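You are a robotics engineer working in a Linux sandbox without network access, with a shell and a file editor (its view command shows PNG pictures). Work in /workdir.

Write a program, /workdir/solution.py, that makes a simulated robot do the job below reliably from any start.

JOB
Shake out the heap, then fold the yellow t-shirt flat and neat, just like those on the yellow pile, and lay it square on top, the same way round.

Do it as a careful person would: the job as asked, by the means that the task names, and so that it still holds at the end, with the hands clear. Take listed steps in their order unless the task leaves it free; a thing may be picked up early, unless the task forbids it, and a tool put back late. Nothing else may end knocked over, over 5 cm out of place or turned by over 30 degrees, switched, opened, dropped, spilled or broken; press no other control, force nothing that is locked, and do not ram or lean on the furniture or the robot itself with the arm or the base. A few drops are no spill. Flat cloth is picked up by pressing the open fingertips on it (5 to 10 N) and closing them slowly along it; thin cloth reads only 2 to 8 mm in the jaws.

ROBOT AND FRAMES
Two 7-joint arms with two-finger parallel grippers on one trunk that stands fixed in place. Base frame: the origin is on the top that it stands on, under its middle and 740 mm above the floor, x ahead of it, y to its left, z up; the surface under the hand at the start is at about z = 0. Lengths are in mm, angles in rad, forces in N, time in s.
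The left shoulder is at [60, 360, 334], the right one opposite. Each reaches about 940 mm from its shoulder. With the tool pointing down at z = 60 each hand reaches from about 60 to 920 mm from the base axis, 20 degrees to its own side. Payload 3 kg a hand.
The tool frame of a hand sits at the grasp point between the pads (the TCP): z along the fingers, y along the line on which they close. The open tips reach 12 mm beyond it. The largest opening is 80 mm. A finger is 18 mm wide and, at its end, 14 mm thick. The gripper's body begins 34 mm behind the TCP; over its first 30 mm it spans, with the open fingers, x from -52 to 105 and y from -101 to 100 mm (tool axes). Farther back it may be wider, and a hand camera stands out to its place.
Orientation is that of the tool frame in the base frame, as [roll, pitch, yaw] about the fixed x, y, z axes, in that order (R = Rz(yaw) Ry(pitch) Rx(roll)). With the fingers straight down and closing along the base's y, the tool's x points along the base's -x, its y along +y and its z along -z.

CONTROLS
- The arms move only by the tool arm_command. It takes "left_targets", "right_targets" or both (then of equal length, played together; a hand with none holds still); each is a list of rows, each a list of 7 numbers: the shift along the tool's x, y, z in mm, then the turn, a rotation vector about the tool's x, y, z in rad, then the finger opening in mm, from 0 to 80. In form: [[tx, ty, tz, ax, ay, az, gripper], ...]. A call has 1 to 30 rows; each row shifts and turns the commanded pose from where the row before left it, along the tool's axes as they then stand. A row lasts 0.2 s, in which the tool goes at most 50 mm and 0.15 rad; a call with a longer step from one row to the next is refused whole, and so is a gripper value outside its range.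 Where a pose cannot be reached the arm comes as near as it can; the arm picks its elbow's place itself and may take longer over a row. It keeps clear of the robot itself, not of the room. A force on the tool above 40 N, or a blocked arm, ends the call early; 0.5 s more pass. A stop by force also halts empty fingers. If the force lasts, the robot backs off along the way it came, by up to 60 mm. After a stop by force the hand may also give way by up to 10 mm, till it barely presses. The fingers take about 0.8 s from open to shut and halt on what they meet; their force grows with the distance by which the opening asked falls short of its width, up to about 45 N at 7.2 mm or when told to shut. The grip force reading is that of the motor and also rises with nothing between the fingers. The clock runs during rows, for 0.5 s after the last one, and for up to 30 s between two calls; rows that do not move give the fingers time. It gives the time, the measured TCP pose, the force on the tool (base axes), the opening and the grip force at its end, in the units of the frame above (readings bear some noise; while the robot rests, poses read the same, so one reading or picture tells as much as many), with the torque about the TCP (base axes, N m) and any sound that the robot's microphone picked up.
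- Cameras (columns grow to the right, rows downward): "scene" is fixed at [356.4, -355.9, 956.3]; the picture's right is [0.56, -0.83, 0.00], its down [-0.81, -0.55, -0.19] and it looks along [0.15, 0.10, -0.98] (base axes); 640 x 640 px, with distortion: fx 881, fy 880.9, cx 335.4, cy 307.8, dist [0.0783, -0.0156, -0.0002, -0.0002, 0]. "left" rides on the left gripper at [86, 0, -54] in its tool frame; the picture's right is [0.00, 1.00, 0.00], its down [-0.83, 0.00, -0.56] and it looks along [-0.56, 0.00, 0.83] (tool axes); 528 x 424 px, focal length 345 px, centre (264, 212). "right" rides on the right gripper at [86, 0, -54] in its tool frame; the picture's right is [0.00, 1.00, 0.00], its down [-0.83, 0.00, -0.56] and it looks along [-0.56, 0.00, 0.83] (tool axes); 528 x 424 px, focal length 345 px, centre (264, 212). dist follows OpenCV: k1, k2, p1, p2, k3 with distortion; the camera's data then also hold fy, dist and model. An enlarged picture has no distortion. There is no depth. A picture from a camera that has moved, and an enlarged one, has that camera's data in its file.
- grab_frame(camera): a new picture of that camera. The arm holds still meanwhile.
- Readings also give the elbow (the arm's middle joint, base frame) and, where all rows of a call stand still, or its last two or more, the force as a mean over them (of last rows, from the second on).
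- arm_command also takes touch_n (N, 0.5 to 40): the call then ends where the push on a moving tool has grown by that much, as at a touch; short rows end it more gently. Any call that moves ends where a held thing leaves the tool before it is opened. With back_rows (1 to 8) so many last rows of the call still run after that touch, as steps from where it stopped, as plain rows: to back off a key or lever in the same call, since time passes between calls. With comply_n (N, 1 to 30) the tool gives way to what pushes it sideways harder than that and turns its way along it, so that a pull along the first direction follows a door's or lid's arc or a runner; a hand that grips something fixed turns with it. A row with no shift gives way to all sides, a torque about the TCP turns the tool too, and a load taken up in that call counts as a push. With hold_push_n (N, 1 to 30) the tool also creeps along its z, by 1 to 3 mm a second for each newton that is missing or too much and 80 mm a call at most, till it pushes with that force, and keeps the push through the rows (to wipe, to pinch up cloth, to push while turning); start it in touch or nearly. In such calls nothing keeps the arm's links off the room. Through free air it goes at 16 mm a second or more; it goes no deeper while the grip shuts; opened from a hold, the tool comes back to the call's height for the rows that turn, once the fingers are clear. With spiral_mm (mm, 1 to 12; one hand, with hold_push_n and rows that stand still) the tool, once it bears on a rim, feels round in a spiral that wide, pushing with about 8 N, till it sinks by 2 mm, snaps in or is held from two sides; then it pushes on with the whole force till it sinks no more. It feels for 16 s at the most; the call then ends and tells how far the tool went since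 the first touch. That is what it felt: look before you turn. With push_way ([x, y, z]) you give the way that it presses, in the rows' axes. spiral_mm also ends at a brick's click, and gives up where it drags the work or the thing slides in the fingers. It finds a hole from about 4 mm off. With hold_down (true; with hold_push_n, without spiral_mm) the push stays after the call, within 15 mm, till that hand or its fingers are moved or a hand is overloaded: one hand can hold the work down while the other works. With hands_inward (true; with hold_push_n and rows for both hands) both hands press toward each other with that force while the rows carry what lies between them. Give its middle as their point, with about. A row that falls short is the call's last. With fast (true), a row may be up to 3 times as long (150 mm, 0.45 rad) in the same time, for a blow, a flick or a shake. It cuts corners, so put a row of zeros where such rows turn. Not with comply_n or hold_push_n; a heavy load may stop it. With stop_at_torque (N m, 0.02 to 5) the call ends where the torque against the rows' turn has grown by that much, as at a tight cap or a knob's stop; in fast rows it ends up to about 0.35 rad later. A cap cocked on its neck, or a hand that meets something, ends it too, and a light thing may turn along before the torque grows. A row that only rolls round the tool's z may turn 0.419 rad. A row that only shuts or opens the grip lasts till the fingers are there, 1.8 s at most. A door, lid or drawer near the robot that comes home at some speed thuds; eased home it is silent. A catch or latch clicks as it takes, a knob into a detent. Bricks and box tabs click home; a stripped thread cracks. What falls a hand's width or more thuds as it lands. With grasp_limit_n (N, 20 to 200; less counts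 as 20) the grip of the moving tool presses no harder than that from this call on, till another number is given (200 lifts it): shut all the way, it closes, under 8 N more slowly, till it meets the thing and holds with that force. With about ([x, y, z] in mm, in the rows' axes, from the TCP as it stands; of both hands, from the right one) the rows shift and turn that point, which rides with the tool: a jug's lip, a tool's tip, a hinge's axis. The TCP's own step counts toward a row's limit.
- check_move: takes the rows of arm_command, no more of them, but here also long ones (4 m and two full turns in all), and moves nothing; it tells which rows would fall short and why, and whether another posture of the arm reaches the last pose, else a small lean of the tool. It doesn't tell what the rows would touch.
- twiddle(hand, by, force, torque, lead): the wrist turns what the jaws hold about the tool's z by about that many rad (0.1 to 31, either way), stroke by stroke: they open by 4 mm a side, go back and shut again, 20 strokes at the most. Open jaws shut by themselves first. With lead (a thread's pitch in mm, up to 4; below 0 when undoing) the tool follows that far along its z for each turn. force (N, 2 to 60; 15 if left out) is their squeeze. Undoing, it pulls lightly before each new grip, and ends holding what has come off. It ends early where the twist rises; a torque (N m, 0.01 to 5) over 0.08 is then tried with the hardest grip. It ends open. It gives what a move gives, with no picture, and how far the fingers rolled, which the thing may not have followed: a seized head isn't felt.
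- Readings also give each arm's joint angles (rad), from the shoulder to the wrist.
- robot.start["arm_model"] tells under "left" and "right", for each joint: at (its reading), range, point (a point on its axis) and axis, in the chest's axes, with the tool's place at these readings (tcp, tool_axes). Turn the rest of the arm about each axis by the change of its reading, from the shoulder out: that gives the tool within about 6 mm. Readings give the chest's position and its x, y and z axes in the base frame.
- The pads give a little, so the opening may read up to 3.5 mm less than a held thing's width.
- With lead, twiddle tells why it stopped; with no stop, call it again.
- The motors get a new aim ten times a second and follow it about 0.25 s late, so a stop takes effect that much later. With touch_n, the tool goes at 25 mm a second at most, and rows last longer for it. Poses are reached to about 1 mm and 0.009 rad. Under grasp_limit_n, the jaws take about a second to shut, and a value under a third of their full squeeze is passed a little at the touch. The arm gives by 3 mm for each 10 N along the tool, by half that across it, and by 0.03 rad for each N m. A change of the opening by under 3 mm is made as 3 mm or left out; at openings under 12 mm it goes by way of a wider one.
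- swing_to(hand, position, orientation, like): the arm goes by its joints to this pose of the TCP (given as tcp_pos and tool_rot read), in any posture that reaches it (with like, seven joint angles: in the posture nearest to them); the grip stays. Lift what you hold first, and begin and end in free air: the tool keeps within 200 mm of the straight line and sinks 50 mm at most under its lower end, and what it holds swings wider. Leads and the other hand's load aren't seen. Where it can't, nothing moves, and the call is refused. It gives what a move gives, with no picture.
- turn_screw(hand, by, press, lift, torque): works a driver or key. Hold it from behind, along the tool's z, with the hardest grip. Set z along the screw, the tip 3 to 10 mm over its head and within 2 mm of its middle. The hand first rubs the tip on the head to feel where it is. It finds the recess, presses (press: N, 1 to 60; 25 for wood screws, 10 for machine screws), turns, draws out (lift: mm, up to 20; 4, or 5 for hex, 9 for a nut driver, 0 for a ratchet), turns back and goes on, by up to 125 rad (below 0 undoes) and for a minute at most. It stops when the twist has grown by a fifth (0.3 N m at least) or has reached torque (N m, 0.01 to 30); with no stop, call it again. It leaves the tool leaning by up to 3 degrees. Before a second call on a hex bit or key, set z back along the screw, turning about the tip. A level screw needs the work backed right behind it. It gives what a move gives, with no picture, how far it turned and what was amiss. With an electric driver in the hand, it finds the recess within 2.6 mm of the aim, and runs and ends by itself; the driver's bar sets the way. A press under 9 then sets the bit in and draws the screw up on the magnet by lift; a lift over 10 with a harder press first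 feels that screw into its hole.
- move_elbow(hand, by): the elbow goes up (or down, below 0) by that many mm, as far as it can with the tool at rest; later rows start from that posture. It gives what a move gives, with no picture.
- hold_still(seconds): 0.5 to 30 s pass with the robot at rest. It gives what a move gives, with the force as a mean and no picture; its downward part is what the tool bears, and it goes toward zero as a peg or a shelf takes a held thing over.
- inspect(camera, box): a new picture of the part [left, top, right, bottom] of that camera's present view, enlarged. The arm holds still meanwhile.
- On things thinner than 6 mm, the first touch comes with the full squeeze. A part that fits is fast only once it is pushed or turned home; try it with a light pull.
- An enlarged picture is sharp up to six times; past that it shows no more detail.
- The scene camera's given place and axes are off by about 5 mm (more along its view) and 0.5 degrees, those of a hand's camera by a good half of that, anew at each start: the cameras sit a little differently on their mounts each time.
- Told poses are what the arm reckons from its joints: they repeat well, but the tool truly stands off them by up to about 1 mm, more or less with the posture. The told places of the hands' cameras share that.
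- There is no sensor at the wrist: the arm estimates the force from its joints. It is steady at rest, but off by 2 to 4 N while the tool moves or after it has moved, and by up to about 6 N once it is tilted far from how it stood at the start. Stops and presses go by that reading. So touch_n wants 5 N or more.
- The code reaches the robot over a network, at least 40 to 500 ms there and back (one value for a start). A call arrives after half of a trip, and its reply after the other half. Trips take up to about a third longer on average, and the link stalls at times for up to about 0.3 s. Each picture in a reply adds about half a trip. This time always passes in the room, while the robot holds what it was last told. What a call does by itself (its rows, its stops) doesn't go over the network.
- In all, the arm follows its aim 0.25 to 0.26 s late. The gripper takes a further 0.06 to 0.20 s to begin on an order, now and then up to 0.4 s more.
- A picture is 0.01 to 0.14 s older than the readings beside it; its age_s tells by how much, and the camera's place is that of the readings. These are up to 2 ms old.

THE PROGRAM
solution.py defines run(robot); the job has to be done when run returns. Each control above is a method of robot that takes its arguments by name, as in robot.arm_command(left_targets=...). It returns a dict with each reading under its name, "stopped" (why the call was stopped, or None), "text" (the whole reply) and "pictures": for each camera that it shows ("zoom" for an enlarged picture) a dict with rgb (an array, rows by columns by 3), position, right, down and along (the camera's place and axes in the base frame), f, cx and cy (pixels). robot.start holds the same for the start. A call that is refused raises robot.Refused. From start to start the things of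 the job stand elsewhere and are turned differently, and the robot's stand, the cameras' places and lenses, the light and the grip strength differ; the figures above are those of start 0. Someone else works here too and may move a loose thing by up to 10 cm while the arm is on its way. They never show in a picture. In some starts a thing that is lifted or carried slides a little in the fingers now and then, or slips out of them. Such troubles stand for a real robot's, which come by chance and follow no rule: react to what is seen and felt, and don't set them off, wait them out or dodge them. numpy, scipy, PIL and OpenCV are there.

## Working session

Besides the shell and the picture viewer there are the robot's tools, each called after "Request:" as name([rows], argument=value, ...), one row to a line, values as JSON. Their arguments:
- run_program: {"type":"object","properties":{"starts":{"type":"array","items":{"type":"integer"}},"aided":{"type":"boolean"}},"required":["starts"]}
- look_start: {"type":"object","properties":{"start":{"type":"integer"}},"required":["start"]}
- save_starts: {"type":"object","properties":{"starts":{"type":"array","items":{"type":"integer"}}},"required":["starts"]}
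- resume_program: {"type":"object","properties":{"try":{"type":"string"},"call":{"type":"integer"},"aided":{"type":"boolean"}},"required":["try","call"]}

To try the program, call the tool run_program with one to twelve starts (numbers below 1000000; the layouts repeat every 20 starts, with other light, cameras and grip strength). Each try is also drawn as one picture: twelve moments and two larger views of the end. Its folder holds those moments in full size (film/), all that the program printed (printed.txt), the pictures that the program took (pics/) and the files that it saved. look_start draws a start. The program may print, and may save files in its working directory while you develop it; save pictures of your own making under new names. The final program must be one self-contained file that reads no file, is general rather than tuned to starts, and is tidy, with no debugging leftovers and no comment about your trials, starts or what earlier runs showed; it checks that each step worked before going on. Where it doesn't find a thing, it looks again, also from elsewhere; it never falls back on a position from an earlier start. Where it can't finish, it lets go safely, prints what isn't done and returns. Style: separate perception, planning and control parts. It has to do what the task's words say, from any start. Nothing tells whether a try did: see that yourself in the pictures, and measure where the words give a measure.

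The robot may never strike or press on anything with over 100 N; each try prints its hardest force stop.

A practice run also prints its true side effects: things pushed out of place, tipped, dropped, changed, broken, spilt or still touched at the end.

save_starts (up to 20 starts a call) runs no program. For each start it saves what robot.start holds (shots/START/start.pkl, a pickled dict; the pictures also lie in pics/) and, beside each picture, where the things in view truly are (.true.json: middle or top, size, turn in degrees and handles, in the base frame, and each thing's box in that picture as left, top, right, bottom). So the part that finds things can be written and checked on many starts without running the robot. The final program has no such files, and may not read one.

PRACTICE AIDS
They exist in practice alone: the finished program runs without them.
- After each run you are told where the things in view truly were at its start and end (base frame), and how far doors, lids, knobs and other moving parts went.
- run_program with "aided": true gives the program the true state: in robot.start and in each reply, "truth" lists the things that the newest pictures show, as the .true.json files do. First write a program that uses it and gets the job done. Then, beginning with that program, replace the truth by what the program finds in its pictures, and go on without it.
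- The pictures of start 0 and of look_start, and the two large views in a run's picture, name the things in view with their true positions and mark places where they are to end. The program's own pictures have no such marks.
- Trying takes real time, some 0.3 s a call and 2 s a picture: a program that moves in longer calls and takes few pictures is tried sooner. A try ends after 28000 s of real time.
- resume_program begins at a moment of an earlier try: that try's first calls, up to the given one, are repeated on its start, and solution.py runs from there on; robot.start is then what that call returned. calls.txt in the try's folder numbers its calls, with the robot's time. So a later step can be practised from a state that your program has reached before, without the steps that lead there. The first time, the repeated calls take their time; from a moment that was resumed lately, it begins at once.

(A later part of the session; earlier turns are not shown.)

```bash
cd /workdir; grep -E -B1 "=====|start|end|FAIL|EXC" runs/022_start42/log.txt | grep -v "^--" | sed -E 's/ w[0-9.]+ F\[[^]]*\]//g; s/out of reach, approached as far as the arm can//g' | grep -v -E "r\[40[01] -2[45]|r\[399 -2[45]" | cut -c1-330
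```

```text
===== 135 20 15 18 -10
 #4 t=222.2/8  l[493 -320 56] q3=0.3 e[270 121 408] r[384 -400 55] q3=-0.1 e[186 -368 635] 
   start l[0.8, 1.1, 0.3, 1.2, 0.2, 0.6, -1.8] r[0.0, 0.1, -0.1, 2.8, -0.4, 0.4, -0.4]
 #5 t=226.0/16  l[280 -41 55] q3=0.9 e[280 292 566] r[175 -122 58] q3=0.5 e[105 -280 648] 
   end l[0.0, 0.6, 0.9, 2.4, -0.2, 0.5, -1.4] r[0.7, 0.0, 0.5, 3.0, 0.3, 0.4, 0.2]
===== 120 20 15 18 -10
 #13 t=240.6/40  l[486 -324 55] q3=0.5 e[292 139 398] r[390 -396 55] q3=-0.2 e[190 -363 633] 
   start l[0.6, 1.1, 0.5, 1.2, -0.1, 0.6, -1.7] r[0.1, 0.2, -0.2, 2.8, -0.4, 0.4, -0.4]
 #14 t=244.2/48  l[276 -46 55] q3=0.9 e[294 302 554] r[180 -118 55] q3=0.4 e[111 -275 645] 
   end l[-0.0, 0.7, 0.9, 2.4, -0.3, 0.6, -1.3] r[0.7, 0.1, 0.4, 2.9, 0.2, 0.4, 0.2]
===== 120 30 25 18 -10
 #22 t=261.9/70  l[487 -325 55] q3=0.7 e[316 161 371] r[391 -397 55] q3=-0.2 e[205 -353 627] 
   start l[0.5, 1.3, 0.7, 1.2, -0.2, 0.6, -1.8] r[0.1, 0.2, -0.2, 2.7, -0.4, 0.6, -0.3]
 #23 t=265.0/77  l[275 -45 56] q3=1.0 e[338 359 505] r[180 -117 54] q3=0.3 e[129 -265 639] 
   end l[-0.3, 0.9, 1.0, 2.4, -0.5, 0.6, -1.3] r[0.7, 0.1, 0.3, 2.8, 0.2, 0.6, 0.2]
===== 120 30 25 18 10
 #32 t=286.3/107  l[484 -325 54] q3=0.6 e[305 149 384] r[391 -396 55] q3=0.1 e[204 -374 627] 
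   start l[0.6, 1.2, 0.6, 1.2, 0.1, 0.6, -1.9] r[-0.2, 0.2, 0.1, 2.7, -0.5, 0.7, -0.2]
 #33 t=289.3/115  l[277 -45 54] q3=1.0 e[304 324 548] r[178 -118 56] q3=0.6 e[141 -275 639] 
   end l[-0.1, 0.7, 1.0, 2.6, 0.1, 0.1, -1.9] r[0.4, 0.1, 0.6, 2.8, 0.1, 0.6, 0.3]
===== 120 40 25 18 -20
 #41 t=308.6/143  l[487 -325 55] q3=0.6 e[312 155 365] r[390 -398 55] q3=0.1 e[204 -373 627] 
   start l[0.5, 1.3, 0.6, 1.1, 0.2, 0.7, -2.0] r[-0.2, 0.2, 0.1, 2.7, -0.5, 0.7, -0.2]
 #42 t=312.1/150  l[275 -45 54] q3=1.0 e[353 366 477] r[180 -117 56] q3=0.7 e[144 -276 638] 
   end l[-0.3, 1.0, 1.0, 2.3, -0.3, 0.8, -1.4] r[0.3, 0.1, 0.7, 2.8, 0.1, 0.6, 0.3]
===== 120 20 35 18 -20
 #50 t=331.3/180  l[486 -324 55] q3=0.5 e[291 139 398] r[381 -408 83] q3=1.0 e[192 -457 617]  right hand : row 6 (row 6: the arm would meet the other arm; short by 32.0 mm and 0.0 rad)
   FAIL the right hand fell short l[0.6, 1.1, 0.5, 1.2, -0.1, 0.6, -1.7] r[-1.1, 0.3, 1.0, 2.6, -0.8, 1.1, -0.0]
===== 105 35 35 18 -15
 #59 t=351.0/206  l[481 -326 51] q3=0.7 e[316 160 365] r[396 -394 56] q3=-1.8 e[200 -626 461] 
   start l[0.5, 1.3, 0.7, 1.1, 0.0, 0.7, -1.9] r[1.8, -1.1, -1.8, 2.5, -1.2, 1.6, 0.3]
 #60 t=351.8/208  l[479 -329 64] q3=0.7 e[315 160 374] r[392 -387 90] q3=-1.7 e[192 -621 480]  left hand : row 1 (row 1: the arm would meet the other arm; short by 32.0 mm and 0.035 rad)
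   FAIL the left hand fell short l[0.5, 1.3, 0.7, 1.2, 0.0, 0.7, -1.9] r[1.8, -1.0, -1.7, 2.5, -1.2, 1.6, 0.3]
===== 120 10 30 18 -15
 #70 t=370.7/231  l[486 -326 56] q3=0.4 e[276 126 407] r[374 -413 103] q3=0.2 e[157 -366 646]  right hand : row 5 (row 5: the arm would meet the other arm; short by 21.0 mm and 0.0 rad)
   FAIL the right hand fell short l[0.7, 1.1, 0.4, 1.2, -0.3, 0.5, -1.5] r[-0.2, 0.0, 0.2, 2.7, -0.4, 0.9, -0.3]
```

```bash
cd /workdir && ls && wc -l src/*.py && cat build.sh && cat src/a_base.py
```

```text
build.sh
e1.py
ed.py
gw.py
kin.py
lib0.py
log.txt
mock.py
mont.py
ov.py
pics
runs
seq.py
shots
solution.py
src
src_v1
src_v2
src_v3
src_v4
src_v5
src_v6
src_v7
start0
summ.py
surv.py
t_back.py
t_half.py
t_k.py
t_line.py
t_match.py
t_mock.py
t_probe.py
t_probe2.py
t_probe3.py
t_see.py
tools.py
view
x
  112 src/a_base.py
  254 src/b_see.py
  305 src/c_plan.py
  158 src/d_control.py
   32 src/dev.py
  234 src/e_job.py
 1095 total
cd /workdir; cat src/a_base.py src/b_see.py src/c_plan.py src/d_control.py src/e_job.py $1 src/dev.py > solution.py
"""Shakes out the yellow t-shirt, folds it and lays it on the yellow pile.

The shirt is hung up by its tips until a hem corner and the opposite sleeve are found. It is then held
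at a shoulder and the hem, shaken, and laid face down with that side folded in. The other side and the
lower half are folded over it, and the packet is turned face up and carried to the pile. Every step
begins with a look at what the one before it left. Lengths are in mm, angles in degrees.
"""
from contextlib import suppress
from itertools import product

import cv2
import numpy as np
from scipy.ndimage import map_coordinates
from scipy.optimize import minimize
from scipy.spatial.transform import Rotation


class Setback(Exception):
    """A step did not work; the hands let go and the work begins anew."""


class Miss(Setback):
    """A pinch caught nothing, and the cloth still lies as it did."""


# ---------------------------------------------------------------- geometry

HANDS = ("left", "right")
FINGERS_DOWN = np.diag([-1.0, 1.0, -1.0])


def norm(v):
    return np.linalg.norm(v, axis=-1)


def unit(v):
    v = np.asarray(v, float)
    return v / np.maximum(norm(v), 1e-9)[..., None]


def square_to(axes, v):
    """The direction of the part of v that is square to these unit vectors."""
    return unit(v - (v * axes).sum(-1)[..., None] * axes)


def heading(v):
    return float(np.degrees(np.arctan2(v[1], v[0])))


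def direction(degrees):
    return np.array([np.cos(np.radians(degrees)), np.sin(np.radians(degrees))])


def turning(degrees):
    return np.column_stack([direction(degrees), direction(degrees + 90)])


def wrap(degrees, period=360.0):
    return (degrees + period / 2) % period - period / 2


class Frame:
    """Axes on the table: the first ("along") points toward a shirt's collar, the second ("across") to the left of it."""

    def __init__(self, origin, angle):
        self.origin, self.angle = np.array(origin, float), float(angle)

    def way(self, local):
        return np.asarray(local, float) @ turning(self.angle).T

    def place(self, local):
        return self.way(local) + self.origin

    def local(self, points):
        return (np.asarray(points, float) - self.origin) @ turning(self.angle)


def pose(xy, z, yaw, pitch=0.0, roll=0.0):
    """A hand's pose. With all angles 0 the fingers point down, close along y and the camera is on
    the -x side; pitch leans the fingers toward the camera's side, roll toward the hand's left."""
    return np.array([xy[0], xy[1], z, yaw, pitch, roll], float)


def moved(p, xy=(0.0, 0.0), z=0.0):
    return p + [xy[0], xy[1], z, 0, 0, 0]


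def tipped(p, way, degrees):
    """The pose with its fingers swung toward this way, about a level axis."""
    swing = Rotation.from_rotvec(np.radians(degrees) * np.array([way[1], -way[0], 0]))
    yaw, pitch, roll = (swing * Rotation.from_euler("ZYX", p[3:], degrees=True)).as_euler("ZYX", degrees=True)
    return pose(p, p[2], p[3] + wrap(yaw - p[3]), pitch, roll)


def tool_axes(p):
    return Rotation.from_euler("ZYX", p[..., 3:], degrees=True).as_matrix() @ FINGERS_DOWN


def backed(p, distance):
    return p - np.pad(distance * tool_axes(p)[:, 2], (0, 3))


def table_height(p):
    """The height of the TCP at which the fingertips, leaning as in this pose, meet the bare table."""
    lean = np.radians(p[4])
    return 12.3 * np.cos(lean) + 9 * abs(np.sin(lean))


def touching(point, level, yaw, pitch, roll=0.0):
    """The pose in which the fingertips meet a surface of this height round this point."""
    p = pose(point + direction(yaw) * 8 * np.sin(np.radians(pitch)), level, yaw, pitch, roll)
    return moved(p, z=table_height(p))
```

```bash
cd /workdir && cat src/b_see.py
```

```text
# ---------------------------------------------------------------- perception

MAP_X, MAP_Y = (-120, 760), (-820, 160)
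MAP_ORIGIN = np.array([MAP_X[0], MAP_Y[0]], float)


def plan_view(picture, z):
    """The picture laid out on the plane at height z: one pixel a millimetre, column = x, row = y."""
    x, y = np.meshgrid(np.arange(*MAP_X), np.arange(*MAP_Y))
    rays = np.dstack([x, y, np.full(x.shape, z)]) - picture["position"]
    scale = picture["f"] / np.maximum(rays @ picture["along"], 1e-6)
    u, v = picture["cx"] + scale * (rays @ picture["right"]), picture["cy"] + scale * (rays @ picture["down"])
    return cv2.remap(np.ascontiguousarray(picture["rgb"]), u.astype("f4"), v.astype("f4"), cv2.INTER_LINEAR)


def disc(radius):
    return cv2.getStructuringElement(cv2.MORPH_ELLIPSE, (2 * radius + 1, 2 * radius + 1))


def points_of(mask):
    return np.argwhere(mask)[:, ::-1] + MAP_ORIGIN


def channels(view):
    return cv2.split(cv2.GaussianBlur(view, (0, 0), 0.8).astype("f4") + 1)


def yellow(view):
    r, g, b = channels(view)
    return ((np.minimum(r, g) - b) / np.maximum(r, g) > 0.3) & (r > 0.9 * g) & (g > 18)


def red(view):
    r, g, b = channels(view)
    return (r > 1.7 * g) & (r > 1.7 * b) & (r > 35)


class Patch:
    """A connected piece of yellow cloth in a plan view."""

    def __init__(self, contour, view):
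        self.view = view
        self.mask = cv2.drawContours(np.zeros(view.shape[:2], "u1"), [contour], 0, 1, -1)
        self.inside = points_of(self.mask)
        self.area = len(self.inside)
        self.outline = contour[:, 0] + MAP_ORIGIN
        self.rim = self.outline[::3]
        self.normals = unit(np.roll(self.outline, 7, 0) - np.roll(self.outline, -7, 0))[::3, ::-1] * [1, -1]

    def near(self, point):
        return self.inside[norm(self.inside - point) < 40]

    def inward(self, point):
        """The direction from an outline point into the cloth."""
        return unit(self.near(point).mean(0) - point)

    def farthest_from(self, point):
        return self.outline[norm(self.outline - point).argmax()]

    def extreme(self, way):
        return self.outline[(self.outline @ way).argmax()]

    def corners(self):
        return cv2.approxPolyDP(cv2.convexHull(self.outline.astype("f4")), 6, True)[:, 0]

    def prints(self, least=900):
        """A frame for each red flower that shows. Its green leaves lie on the side away from the collar."""
        blooms = cv2.morphologyEx((red(self.view) * self.mask).astype("u1"), cv2.MORPH_CLOSE, disc(4))
        _, _, stats, centres = cv2.connectedComponentsWithStats(blooms)
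        r, g, _ = channels(self.view)
        greenness, frames = (g / r)[self.mask > 0], []
        for centre in centres[1:][stats[1:, cv2.CC_STAT_AREA] > least] + MAP_ORIGIN:
            round_it = norm(self.inside - centre) < 58
            weights = round_it * np.maximum(0, greenness - np.median(greenness[round_it]) - 0.08)
            frames.append(Frame(centre, heading(weights @ (centre - self.inside))))
        return frames


def cloth_patches(picture, z, without=None):
    """The pieces of yellow cloth in a picture, the largest first."""
    view = plan_view(picture, z)
    mask = (yellow(view) | red(view)).astype("u1")
    if without is not None:
        mask[without > 0] = 0
    mask = cv2.morphologyEx(cv2.morphologyEx(mask, cv2.MORPH_CLOSE, disc(2)), cv2.MORPH_OPEN, disc(3))
    contours, _ = cv2.findContours(mask, cv2.RETR_EXTERNAL, cv2.CHAIN_APPROX_NONE)
    return [Patch(c, view) for c in sorted(contours, key=cv2.contourArea, reverse=True) if cv2.contourArea(c) > 8000]


def polyline(corners, step):
    """Evenly spaced points along a line of corners, and the normals to its right."""
    points, normals = [], []
    for a, b in zip(corners[:-1], corners[1:]):
        count = max(1, round(norm(b - a) / step))
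        points += [a + (b - a) * (k + 0.5) / count for k in range(count)]
        normals += [unit(b - a)[::-1] * [1, -1]] * count
    return np.array(points), np.array(normals)


class Pattern:
    """An outline that is the same on both sides, given by its left half from the lower end to the collar."""

    def __init__(self, *half):
        half = np.array(half, float)
        self.corners = np.vstack([half * [1, -1], half[-2::-1]])
        self.points, self.normals = polyline(self.corners, 6)
        self.along, self.across = self.points.T
        self.middle = (half[0] + half[-1]) / 2


FLAT = Pattern((0, 0), (0, 150), (255, 152), (242, 192), (331, 247), (427, 50), (416, 25), (414, 0))
FOLDED = Pattern((-108, 0), (-105, 86), (92, 89), (108, 50), (99, 25), (97, 0))
FAR_PART = FLAT.across < 60
BODY_PART = FAR_PART & ((FLAT.along < 200) | (FLAT.across > -75))
FAR_SLEEVE, FAR_HEM = FLAT.corners[4], FLAT.corners[1]
NECKLINE = np.array([(-14, -10), (-30, -7), (-45, 3), (-58, 17), (-66, 33)], float)  # from the collar's tip, on the front


class Fit(Frame):
    """A pattern, or the part of it that shows, laid over a patch of cloth."""

    def __init__(self, patch, pattern, part, middle, angle):
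        self.patch, self.pattern = patch, pattern
        for tolerance in (16, 12, 10, 8, 7, 7):
            super().__init__(middle - turning(angle) @ pattern.middle, angle)
            points, normals = self.place(pattern.points), self.way(pattern.normals)
            targets, gaps = self.gaps()
            weights = np.exp(-0.5 * (gaps / tolerance) ** 2) * part
            rates = np.column_stack([normals, ((points - middle) * normals[:, ::-1] * [1, -1]).sum(1) / 200])
            step = np.linalg.solve((rates.T * weights) @ rates + np.eye(3), (rates.T * weights) @ ((targets - points) * normals).sum(1))
            middle, angle = middle + step[:2], angle + np.degrees(step[2] / 200)
        self.matches = np.exp(-0.5 * (gaps / 9) ** 2)
        self.quality = self.matches[part].mean()

    def gaps(self):
        """For each pattern point, the nearest outline point that faces the same way, and how far off it is."""
        turned_away = self.way(self.pattern.normals) @ self.patch.normals.T < 0.8
        distances = norm(self.place(self.pattern.points)[:, None] - self.patch.rim) + 1000 * turned_away
        return self.patch.rim[distances.argmin(1)], distances.min(1)


def best_fit(patch, pattern, part, guess, slack, twist=20):
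    """The best fit within this distance and angle of a guessed frame."""
    fits, middle = [], guess.place(pattern.middle)
    for angle in guess.angle + np.arange(-twist, twist + 1, 4):
        frame = Frame(middle, angle)
        points = frame.place(pattern.points[part] - pattern.middle)
        i, j = np.nonzero(frame.way(pattern.normals[part]) @ patch.normals.T > 0.95)
        votes, xs, ys = np.histogram2d(*(patch.rim[j] - points[i]).T, bins=slack // 2, range=[(-slack, slack)] * 2)
        x, y = np.unravel_index(cv2.GaussianBlur(votes, (0, 0), 1.5).argmax(), votes.shape)
        fits.append(Fit(patch, pattern, part, middle + (xs[x] + 2, ys[y] + 2), angle))
    return max(fits, key=lambda fit: fit.quality)


def diagonal_shirt(patch, hem, sleeve, side):
    """The shirt, if it lies stretched from this hem corner (on its left for side 1, else -1) to the opposite sleeve."""
    angle = heading(sleeve - hem) + 50 * side
    part = (side * FLAT.across > -60) & (FLAT.along > 20)
    shirt = best_fit(patch, FLAT, part, Frame(hem - turning(angle) @ (10, 145 * side), angle), 50)
    note('diag', side, shirt.origin, shirt.angle, shirt.quality, shirt.matches[part & (FLAT.along > 385)].mean())
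    return shirt if shirt.quality > 0.6 and shirt.matches[part & (FLAT.along > 385)].mean() > 0.58 else None


def outermost(frame, patch, way, low, high):
    """The outline point, in this frame, that lies farthest one way, of those from low to high on the other axis."""
    rim = frame.local(patch.outline)
    sideways = rim @ np.abs(way)[::-1]
    rim = rim[(low < sideways) & (sideways < high)]
    if not len(rim):
        raise Setback("the shirt's edge is not where it should be")
    return rim[(rim @ way).argmax()]


def collar_tip(shirt):
    return outermost(shirt, shirt.patch, (1, 0), -85, -5)


def shows_front(shirt):
    """Whether the flower shows, or the dark line of the deeper neckline that only the front has."""
    light = cv2.GaussianBlur(shirt.patch.view[..., :2].astype("f4").sum(2), (0, 0), 0.7)
    starts = collar_tip(shirt) + np.array(list(product(range(-8, 13), range(-12, 9))))[:, None]
    darkness = []
    for twist in (-10, 0, 10):
        points, normals = polyline(NECKLINE @ turning(twist).T, 2)
        inner, line, outer = (map_coordinates(light, (shirt.place(starts + points + aside * normals) - MAP_ORIGIN).T[::-1], order=1)
                              for aside in (-3.5, 0, 3.5))
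        darkness.append(np.clip(np.minimum(inner, outer) / (line + 1) - 1, -0.05, 0.12).mean(0).max())
    note('neckline', round(1000 * max(darkness)), 'red', int((red(shirt.patch.view) * shirt.patch.mask).sum()))
    return max(darkness) > 0.057 or bool(shirt.patch.prints(least=100))


class Lay:
    """The shirt as it lies with its left side folded in."""

    def __init__(self, patch, guess):
        self.shirt = shirt = best_fit(patch, FLAT, FAR_PART, guess, 70)
        note('fit', guess.local(shirt.origin), shirt.angle, shirt.quality)
        if shirt.quality < 0.45:
            raise Setback("the shirt does not lie flat")
        self.flatness = shirt.matches[BODY_PART].mean()
        self.sleeve, self.hem = patch.extreme(shirt.way((0.35, -1))), patch.extreme(shirt.way((-1, -1)))
        self.sleeve_off, self.hem_off = shirt.place(FAR_SLEEVE) - self.sleeve, shirt.place(FAR_HEM) - self.hem
        along, across = np.array([outermost(shirt, patch, (0, 1), a - 12, a + 12) for a in range(30, 381, 50)]).T
        self.fold = np.poly1d(np.polyfit(along, across, 1))
        self.crooked = np.abs(across - self.fold(along)).max()
        note('edge', across, 'body', self.flatness, 'sleeve', norm(self.sleeve_off), 'hem', norm(self.hem_off), 'crooked', self.crooked)


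class Packet(Frame):
    """A folded shirt as a rectangle round the frame's origin; its collar points about this way."""

    def __init__(self, patch, about):
        core = cv2.morphologyEx(patch.mask, cv2.MORPH_OPEN, disc(25))
        centre, _, angle = cv2.minAreaRect(points_of(core if core.any() else patch.mask).astype("f4"))
        super().__init__(centre, about + wrap(angle - about, 90))
        along, across = self.local(patch.outline).T
        if np.ptp(along) < 120 or np.ptp(across) < 120:
            raise Setback("the shirt is no packet")
        right, left = (np.median(across[(side * across > 0) & (abs(along) < 0.35 * np.ptp(along))]) for side in (-1, 1))
        fold, top = np.median(along[(along < 0) & (abs(across) < 0.3 * np.ptp(across))]), along.max()
        self.origin = self.place(((fold + top) / 2, (left + right) / 2))
        self.length, self.width = top - fold, left - right
        self.sticks_out = max(fold - along.min(), across.max() - left, right - across.min())
        self.fullness = patch.area / (self.length * self.width)
        note('packet', self.origin, self.angle, 'size', self.length, self.width, 'out', self.sticks_out, 'full', self.fullness)


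class Pile(Frame):
    """The top one of the folded shirts, round its middle."""
    TOP = 42.0

    def corners(self):
        return self.place([(-110, -90), (115, -90), (115, 92), (-110, 92)])

    def box(self):
        low, high = self.corners().min(0), self.corners().max(0)
        return low[0], high[0], low[1], high[1], self.TOP

    def hides(self, picture, z):
        """What the pile covers of that picture's plan view at height z."""
        eye = picture["position"]
        shadow = [eye[:2] + (self.corners() - eye[:2]) * (eye[2] - z) / (eye[2] - h) for h in (0, self.TOP)]
        mask = np.zeros((MAP_Y[1] - MAP_Y[0], MAP_X[1] - MAP_X[0]), "u1")
        return cv2.dilate(cv2.fillConvexPoly(mask, cv2.convexHull((np.vstack(shadow) - MAP_ORIGIN).astype("i4")), 1), disc(10))


def find_pile(picture):
    fits = [best_fit(patch, FOLDED, FOLDED.along < np.inf, flower, 16)
            for patch in cloth_patches(picture, Pile.TOP - 2) for flower in patch.prints()]
    best = max(fits, key=lambda fit: fit.quality, default=None)
    note('pile', [(f.origin, f.angle, f.quality) for f in fits])
    return Pile(best.origin, best.angle) if best and best.quality > 0.6 else None
```

```bash
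cd /workdir && cat src/c_plan.py
```

```text
# ---------------------------------------------------------------- planning

SHOULDER = {"left": np.array([60.0, 360.0, 334.0]), "right": np.array([60.0, -360.0, 334.0])}
SURVEY = pose((430, -240), 500, 0, 34)
PILE_VIEWS = (pose((250, -550), 380, 0, 34), pose((300, -620), 520, 0, 26))
PARK = pose((480, 230), 420, -30)
POSTURES = {"left": [0.3, -0.38, 0.0, 2.24, 0.0, 1.28, -0.22], "right": [0.11, -0.14, 0.11, 1.76, 0.15, 2.09, 0.25]}
# What stands round the free part of the table: x from, x to, y from, y to, height.
SURROUNDINGS = np.array([(740, 900, -900, 400, 900), (528, 740, -175, 250, 40), (542, 740, -175, 250, 80),
                         (557, 740, -175, 250, 130), (575, 740, -175, 250, 270), (105, 370, 28, 260, 28),
                         (-100, 95, 45, 260, 110), (-60, 55, -55, 55, 140), (450, 640, -740, -525, 52),
                         (-60, 135, -440, -280, 400)], float)
# The corners of a hand's body, then its fingertips; and balls (x, y, z, radius) that fill hand and wrist. Tool axes.
HAND_POINTS = np.array([(x, y, z) for z in (-34, -80) for x, y in ((105, 25), (105, -25), (32, 100), (32, -100), (-32, 100),
                                                                    (-32, -100), (-52, 0), (0, 50), (0, -50))]
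                       + [(x, y, 10) for x in (-9, 9) for y in (-32, 32)], float)
HAND_BALLS = np.array([(0, 0, -260, 42), (0, 0, -207, 45), (0, 0, -160, 47), (0, 0, -115, 42), (0, -68, -66, 30),
                       (0, 0, -66, 40), (0, 68, -66, 30), (82, 0, -56, 24)], float)
UPPER_ARM, FOREARM = 326.0, 393.0
WRIST_MIDDLE = {"left": -45.0, "right": 45.0}
ELBOW_OUT = {"left": 0.3, "right": 0.0}
TRAVEL_HEIGHT = 300.0

LAY = Frame((450, -378), 125)  # where the open shirt is laid, from the middle of its hem
TURNED = Frame((330, -305), 30)  # where the packet is laid face up, from the middle of its cross fold
ASIDE = Frame((440, -335), 5)  # the middle of a packet that is taken back from the pile
WIDTH = 186.0  # of the folded shirt
LENGTH = 220.0  # from the collar's tips to the cross fold
# From the middle of the shirt to a side fold, by the distance from the hem. The lower half, which ends
# up underneath, is a little narrower: it stays hidden, and its wider flaps stay shut when the packet hangs.
SIDE_FOLD = np.poly1d([0.028, 85.0])
SHOULDER_HOLD, HEM_HOLD = 100.0, 72.0  # from the middle of the shirt to the pinches that make that fold


def on_tool(poses, points):
    return poses[:, None, :3] + points @ tool_axes(poses).transpose(0, 2, 1)


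def arm_shape(hand, poses):
    """For each pose: how far the wrist is from the shoulder, and balls that stand for the arm with its elbow up."""
    shoulder, fingers = SHOULDER[hand], tool_axes(poses)[:, :, 2]
    flange = poses[:, :3] - 207 * fingers
    radial = unit((flange - shoulder) * [1, 1, 0])
    toward = straight = square_to(fingers, radial)
    side = np.cross([0, 0, 1], radial)
    aloft = [0, 0, 1] + ELBOW_OUT[hand] * side
    for _ in range(3):
        out = square_to(fingers, toward)
        wrist = flange - 88 * out
        span, way = norm(wrist - shoulder)[:, None], unit(wrist - shoulder)
        part = np.clip((UPPER_ARM ** 2 - FOREARM ** 2 + span ** 2) / (2 * span), -UPPER_ARM, UPPER_ARM)
        height, up = np.sqrt(UPPER_ARM ** 2 - part ** 2), square_to(way, aloft)
        elbow = shoulder + part * way + height * up
        toward = flange - elbow - 82 * unit(height * way + (span - part) * up)
        toward += straight * np.maximum(0, 50 - (toward * straight).sum(1))[:, None]
    bulge = wrist - 88 * np.sign(shoulder[1]) * np.cross(out, fingers)
    links = np.concatenate([np.linspace(shoulder - 70 * side, shoulder + 70 * side, 3, axis=1), np.linspace(shoulder, elbow, 4, axis=1)[:, 1:],
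                            np.linspace(elbow, wrist, 6, axis=1)[:, 1:], np.linspace(bulge, bulge + 0.4 * (elbow - wrist), 3, axis=1),
                            on_tool(poses, HAND_BALLS[:, :3])], axis=1)
    return span[:, 0], links


ARM_RADII = np.array([62] * 6 + [58, 55, 52, 50, 50, 47, 38, 30] + list(HAND_BALLS[:, 3]))


def arm_gap(left, right):
    return (norm(left[..., :, None, :] - right[..., None, :, :]) - ARM_RADII[:, None] - ARM_RADII).min((-1, -2))


class Planner:
    """Chooses hand poses that the arms reach and that keep clear of the room and of each other.
    A strain is how much of a safety margin a pose uses up; at 1 nothing of it is left."""

    def __init__(self):
        self.pile = None

    def own_strain(self, hand, poses):
        span, links = arm_shape(hand, poses)
        x, y, z = np.hstack([links[:, 9:16], on_tool(poses, HAND_POINTS)]).transpose(2, 0, 1)
        boxes = np.vstack([SURROUNDINGS] + ([self.pile.box()] if self.pile else [])).T[:, :, None, None]
        room = np.max([boxes[0] - x, x - boxes[1], boxes[2] - y, y - boxes[3], z - boxes[4]], axis=0).min(0)
        room[:, :7] -= ARM_RADII[9:16]
        room = np.minimum(room.min(1), z[:, :-4].min(1))
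        return np.maximum(0, np.column_stack([(275 - span) / 45, (span - 675) / 32, (12 - room) / 13])), links

    @staticmethod
    def pair_strain(left, right):
        return np.maximum(0, (62 - arm_gap(left, right)) / 54)

    def pinches(self, wishes, level=2.0, scoop=0.0):
        """Grips for wishes (point, heading to close along, liked yaw or None) by hand; and their cost.
        At a thick edge the heading points into the cloth, and the scoop angle sets the outer finger down on the table."""
        best = {}
        for hand, (point, closing, liked) in wishes.items():
            bearing = heading(point - SHOULDER[hand][:2])
            middle, poses, costs = bearing + WRIST_MIDDLE[hand], [], []
            for swerve, half_turn, pitch in product(range(-75, 91, 15), (0, 180), range(-36, 37, 6)):
                yaw = middle + wrap(closing - 90 + swerve + half_turn - middle)
                if abs(yaw - middle) < 152 and (liked is None or abs(yaw - liked) < 95):
                    poses.append(touching(point, level, yaw, pitch, scoop * direction(closing) @ direction(yaw + 90)))
                    costs.append(abs(swerve) + 0.5 * abs(pitch) + 0.3 * abs(yaw - (bearing if liked is None else liked)))
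            strain, links = self.own_strain(hand, np.array(poses))
            costs = costs + 80 * (strain ** 2).sum(1) + 1000 * (strain.max(1) > 1)
            order = np.argsort(costs)[:50]
            best[hand] = np.array(poses)[order], costs[order], links[order]
        if len(best) == 2:
            strain = self.pair_strain(best["left"][2][:, None], best["right"][2][None])
            costs = best["left"][1][:, None] + best["right"][1] + 80 * strain ** 2 + 1000 * (strain > 1)
            picks = dict(zip(HANDS, np.unravel_index(costs.argmin(), costs.shape)))
        else:
            picks = {h: 0 for h in best}
        if costs.min() > 1000:
            raise Setback("no way to reach %s" % [np.round(wish[0]).tolist() for wish in wishes.values()])
        return {h: best[h][0][k] for h, k in picks.items()}, costs.min()

    def tracks(self, now, opening, legs):
        """Poses and finger openings, row by row, for legs: poses by hand, with 'speed' in mm/s,
        'rows' at least, 'open' in mm, and 'exact' or 'steady' where the hands may not lean to make room
        at the leg's end or on the way there."""
        hands = [h for h in HANDS if any(h in leg for leg in legs)]
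        track, openings, exact = {h: [now[h]] for h in HANDS}, {h: [opening[h]] for h in hands}, []
        for leg in legs:
            change = {h: leg[h] - track[h][-1] if h in leg else np.zeros(6) for h in HANDS}
            step = leg.get("speed", 240.0) * 0.2
            turn = np.clip(step / 6, 8, 18)
            count = int(np.ceil(max(leg.get("rows", 1), *(max(norm(c[:3]) / step, norm(c[3:]) / turn) for c in change.values()))))
            for h in HANDS:
                track[h] += [track[h][-1] + change[h] * k / count for k in range(1, count + 1)]
            for h in hands:
                openings[h] += [leg["open"] if h in leg and "open" in leg else openings[h][-1]] * count
            exact += ["steady" in leg] * (count - 1) + ["steady" in leg or "exact" in leg]
        return self.leant({h: np.array(t[1:]) for h, t in track.items()}, hands, np.array(exact)), {h: o[1:] for h, o in openings.items()}

    def leant(self, track, hands, exact):
        """The tracks of these hands, leant smoothly and no more than reach and room call for."""
        shape = (len(exact), len(hands), 2)
        resting = {h: arm_shape(h, track[h])[1] for h in HANDS if h not in hands}

        def poses(leans):
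            return {h: track[h] + np.pad(leans[:, k], ((0, 0), (4, 0))) for k, h in enumerate(hands)}

        def strains(leans):
            own = {h: self.own_strain(h, p) for h, p in poses(leans).items()}
            links = dict(resting, **{h: o[1] for h, o in own.items()})
            return np.column_stack([o[0] for o in own.values()] + [self.pair_strain(links["left"], links["right"])])

        def cost(flat):
            leans = flat.reshape(shape)
            strain = 4000 * (strains(leans) ** 2).sum(1)
            nudges = 0.02 * np.eye(2 * len(hands)).reshape(-1, *shape[1:])
            slope = np.column_stack([(4000 * (strains(leans + n) ** 2).sum(1) - strain) / 0.02 for n in nudges]).reshape(shape)
            steps = np.diff(leans, axis=0, prepend=0)
            slope += 2 * leans - 2 * 15 * np.diff(steps, axis=0, append=0)
            return strain.sum() + (leans ** 2).sum() + 15 * (steps ** 2).sum(), slope.ravel()

        leans = np.zeros(shape)
        if strains(leans)[~exact].any():
            limits = np.repeat(np.where(exact, 0.0, 55.0), 2 * len(hands))
            leans = minimize(cost, leans.ravel(), jac=True, method="L-BFGS-B", bounds=list(zip(-limits, limits)),
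                             options=dict(maxiter=40, ftol=1e-4)).x.reshape(shape)
        worst = strains(leans)
        note('  plan', len(exact), 'strain', worst.max(0), 'at', worst.max(1).argmax(), 'lean', np.abs(leans).max((0, 2)))
        if worst[2:].max(initial=0) > 1.3:
            raise Setback("no room for the arms")
        return poses(leans)

    def carry(self, source, levels, target, length, inset):
        """A grip on a packet's cross fold, and legs that hang the packet from it and lay it into another frame.
        The hand keeps one lean from first to last, the least that the arm needs: a change would set the packet askew."""
        plans = []
        for tip, pitch in product((25, 12, 0), range(0, 43, 3)):
            grip = touching(source.place((inset - length / 2, 0)), levels[0] + 8, source.angle - 90, pitch, 9.0)
            lift = [moved(grip, source.way((0.6 * back, 0)), rise) for back, rise in laying(length, 0)[-2::-1]]
            lay = [tipped(touching(target.place((HOLD - length / 2 + back, 0)), levels[1] + 14 + rise, target.angle - 90, pitch),
                          target.way((1, 0)), tip * (1 - rise / length)) for back, rise in laying(length - HOLD, DRAG)]
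            hanging = [pose(p, TRAVEL_HEIGHT, *p[3:]) for p in (lift[-1], lay[0])]
            legs = ([dict(right=p) for p in lift + hanging[:1]] + route("right", *hanging, speed=200) + [dict(right=lay[0]), dict(right=lay[0], rows=4)]
                    + [dict(right=p, speed=130) for p in lay[1:]])
            off = moved(lay[-1], target.way((-24, 0)), 50)
            strain = self.own_strain("right", np.array([grip, off] + [leg["right"] for leg in legs]))[0].max()
            plans.append((max(strain, 0.8), pitch - 2 * tip, grip, [dict(leg, steady=True) for leg in legs]))
        strain, pitch, grip, legs = min(plans, key=lambda plan: plan[:2])
        note('carry plan', strain, pitch, grip, legs[-1]['right'])
        if strain > 1.25:
            raise Setback("no way to carry the packet")
        return {"right": grip}, legs


HOLD = 26.0  # from a packet's cross fold to the fingers that have gathered it
DRAG = 45.0


def laying(length, drag):
    """How far back from its end, and how high, a hand goes that lays down what hangs this long and drags it straight."""
    return [(min(share, 1) * (length + 10) + drag * share ** 0.5, share * length) for share in (1.08, 0.92, 0.6, 0.4, 0.2, 0.08, 0.0)]


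def raised(poses, z, **options):
    return dict({h: moved(p, z=z) for h, p in poses.items()}, **options)


def shaking(leg, stroke):
    high = {h: leg[h] for h in HANDS if h in leg}
    low = raised(high, -stroke)
    return [dict(low, speed=745), low, dict(high, speed=745), high] * 2


def route(hand, start, goal, speed=600, **options):
    """Legs that take a hand round its shoulder to a pose, turning early."""
    centre = SHOULDER[hand][:2]
    polar = np.array([[heading(p[:2] - centre), norm(p[:2] - centre)] for p in (start, goal)])
    legs = []
    for share in (1 / 3, 2 / 3, 1):
        bearing, radius = polar[0] + share * (polar[1] - polar[0])
        p = start + min(1, 1.5 * share) * (goal - start)
        p[:2] = centre + radius * direction(bearing)
        legs.append({hand: p, "speed": speed, **options})
    return legs


def line_heading(pair):
    return 90 + wrap(heading((pair["left"] - pair["right"])[:2]) - 90)


def hoisting(grips, top, speed=350):
    """Legs that lift cloth with both hands and turn it about their middle into a pair of poses."""
    legs = [raised(grips, 180, speed=speed)]
    pairs = legs[0], top
    axes, spans = [line_heading(pair) for pair in pairs], [norm((pair["left"] - pair["right"])[:2]) for pair in pairs]
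    count = 1 + int(abs(axes[1] - axes[0]) / 20)
    for share in np.arange(1, count + 1) / count:
        left, right = (pairs[0][h] + share * (top[h] - pairs[0][h]) for h in HANDS)
        middle, half = (left[:2] + right[:2]) / 2, direction(np.interp(share, (0, 1), axes)) * np.interp(share, (0, 1), spans) / 2
        left[:2], right[:2] = middle + half, middle - half
        legs.append(dict(left=left, right=right, speed=speed))
    return legs


def tip_wish(cloth, tip, inset):
    inward = cloth.inward(tip)
    return tip + inset * inward, heading(inward) + 90, None


def trailing_path(grips):
    """Hangs the cloth from the right hand, shakes it, and trails it down in a line that ends at the far right."""
    top, line = dict(right=pose((340, -130), 640, 35, -10), speed=500), Frame((560, -430), 127)
    start = pose(line.place((500, 0)), 530, 35)
    return [raised(grips, 220, speed=400), top, *shaking(top, 145), dict(right=start, speed=300), dict(right=start, rows=2),
            dict(right=pose(line.place((40, 0)), 40, 0), speed=300), dict(right=pose(line.origin, 25, 0))]


def spreading_path(grips):
    """Hangs the cloth between two tips, shakes it, and lays it down trailing away from the robot."""
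    line, span = Frame((265, -228), 115), min(norm((grips["left"] - grips["right"])[:2]), 485)
    turn = line.angle - line_heading(grips)
    yaws = dict(left=np.clip(grips["left"][3] + turn, -110, -20), right=np.clip(grips["right"][3] + turn, -70, 110))

    def pair(out, z, **options):
        return dict({h: pose(line.place((side * span / 2, -out)), z, yaws[h]) for h, side in zip(HANDS, (1, -1))}, **options)

    return hoisting(grips, pair(150, 450)) + shaking(pair(150, 450), 120) + [pair(295, 320), pair(295, 320, rows=2), pair(100, 127), pair(0, 30)]


def turning_path(grips, hem_across, span):
    """Shakes the shirt, which hangs from a shoulder (left hand) and a point of the hem this far from its middle,
    and lays it down turned over. The side beyond the hands falls on top as a fold."""
    turn = LAY.angle - line_heading(grips)

    def pair(z, back, tip=0.0, **options):
        left, right = SHOULDER_HOLD - back, max(hem_across - back, -165)
        length = np.sqrt(span ** 2 - (left - right) ** 2)
        places = dict(left=(max(388, 12 + length), left), right=(max(388 - length, 12), right))
        return dict({h: tipped(pose(LAY.place(places[h]), z, grips[h][3] + turn), LAY.way((0, -1)), tip * (h == "left")) for h in HANDS}, **options)

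    top = pair(530, 215)
    return [top, *shaking(top, 120), pair(400, 400), pair(400, 400, rows=3), pair(328, 395), pair(292, 317), pair(245, 250),
            pair(185, 160, 5), pair(125, 88, 10), pair(65, 33, 15), pair(24, 0, 15, speed=150)]


def folding_path(grips, way, pulls, travels, rise, tip, arch):
    """Draws each grip aside by its pull, then takes it in an arch this way by its travel, to land a little higher."""
    legs = []
    for angle in np.radians([6, 15, 30, 45, 60, 75, 90, 105, 120, 135, 150, 162, 172, 180, 180]):
        leg, share = {"speed": 260 if legs else 100}, angle / np.pi
        for hand, grip in grips.items():
            radius = travels[hand] / 2
            p = moved(grip, pulls.get(hand, 0) + way * radius * (1 - np.cos(angle)), arch * (radius + 8) * np.sin(angle) + rise * share)
            p[4:] *= max(0, 1 - 2 * share)
            leg[hand] = tipped(p, -way, tip * max(0, 2 * share - 1))
        legs.append(leg)
    return legs


def flipping_path(grips, length):
    """Hangs the packet from the ends of its cross fold and lays it down with its other side up."""
    turn, span = TURNED.angle + 90 - line_heading(grips), norm((grips["left"] - grips["right"])[:2]) + 3

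    def pair(back, rise, **options):
        return dict({h: pose(TURNED.place((back + 18, side * span / 2)), 28 + rise, grips[h][3] + turn, grips[h][4])
                     for h, side in zip(HANDS, (1, -1))}, **options)

    first, *rest = laying(length - 18, 15)
    return hoisting(grips, pair(120, length + 30), 220) + [pair(*first), pair(*first, rows=3)] + [pair(*step, speed=150) for step in rest]
```

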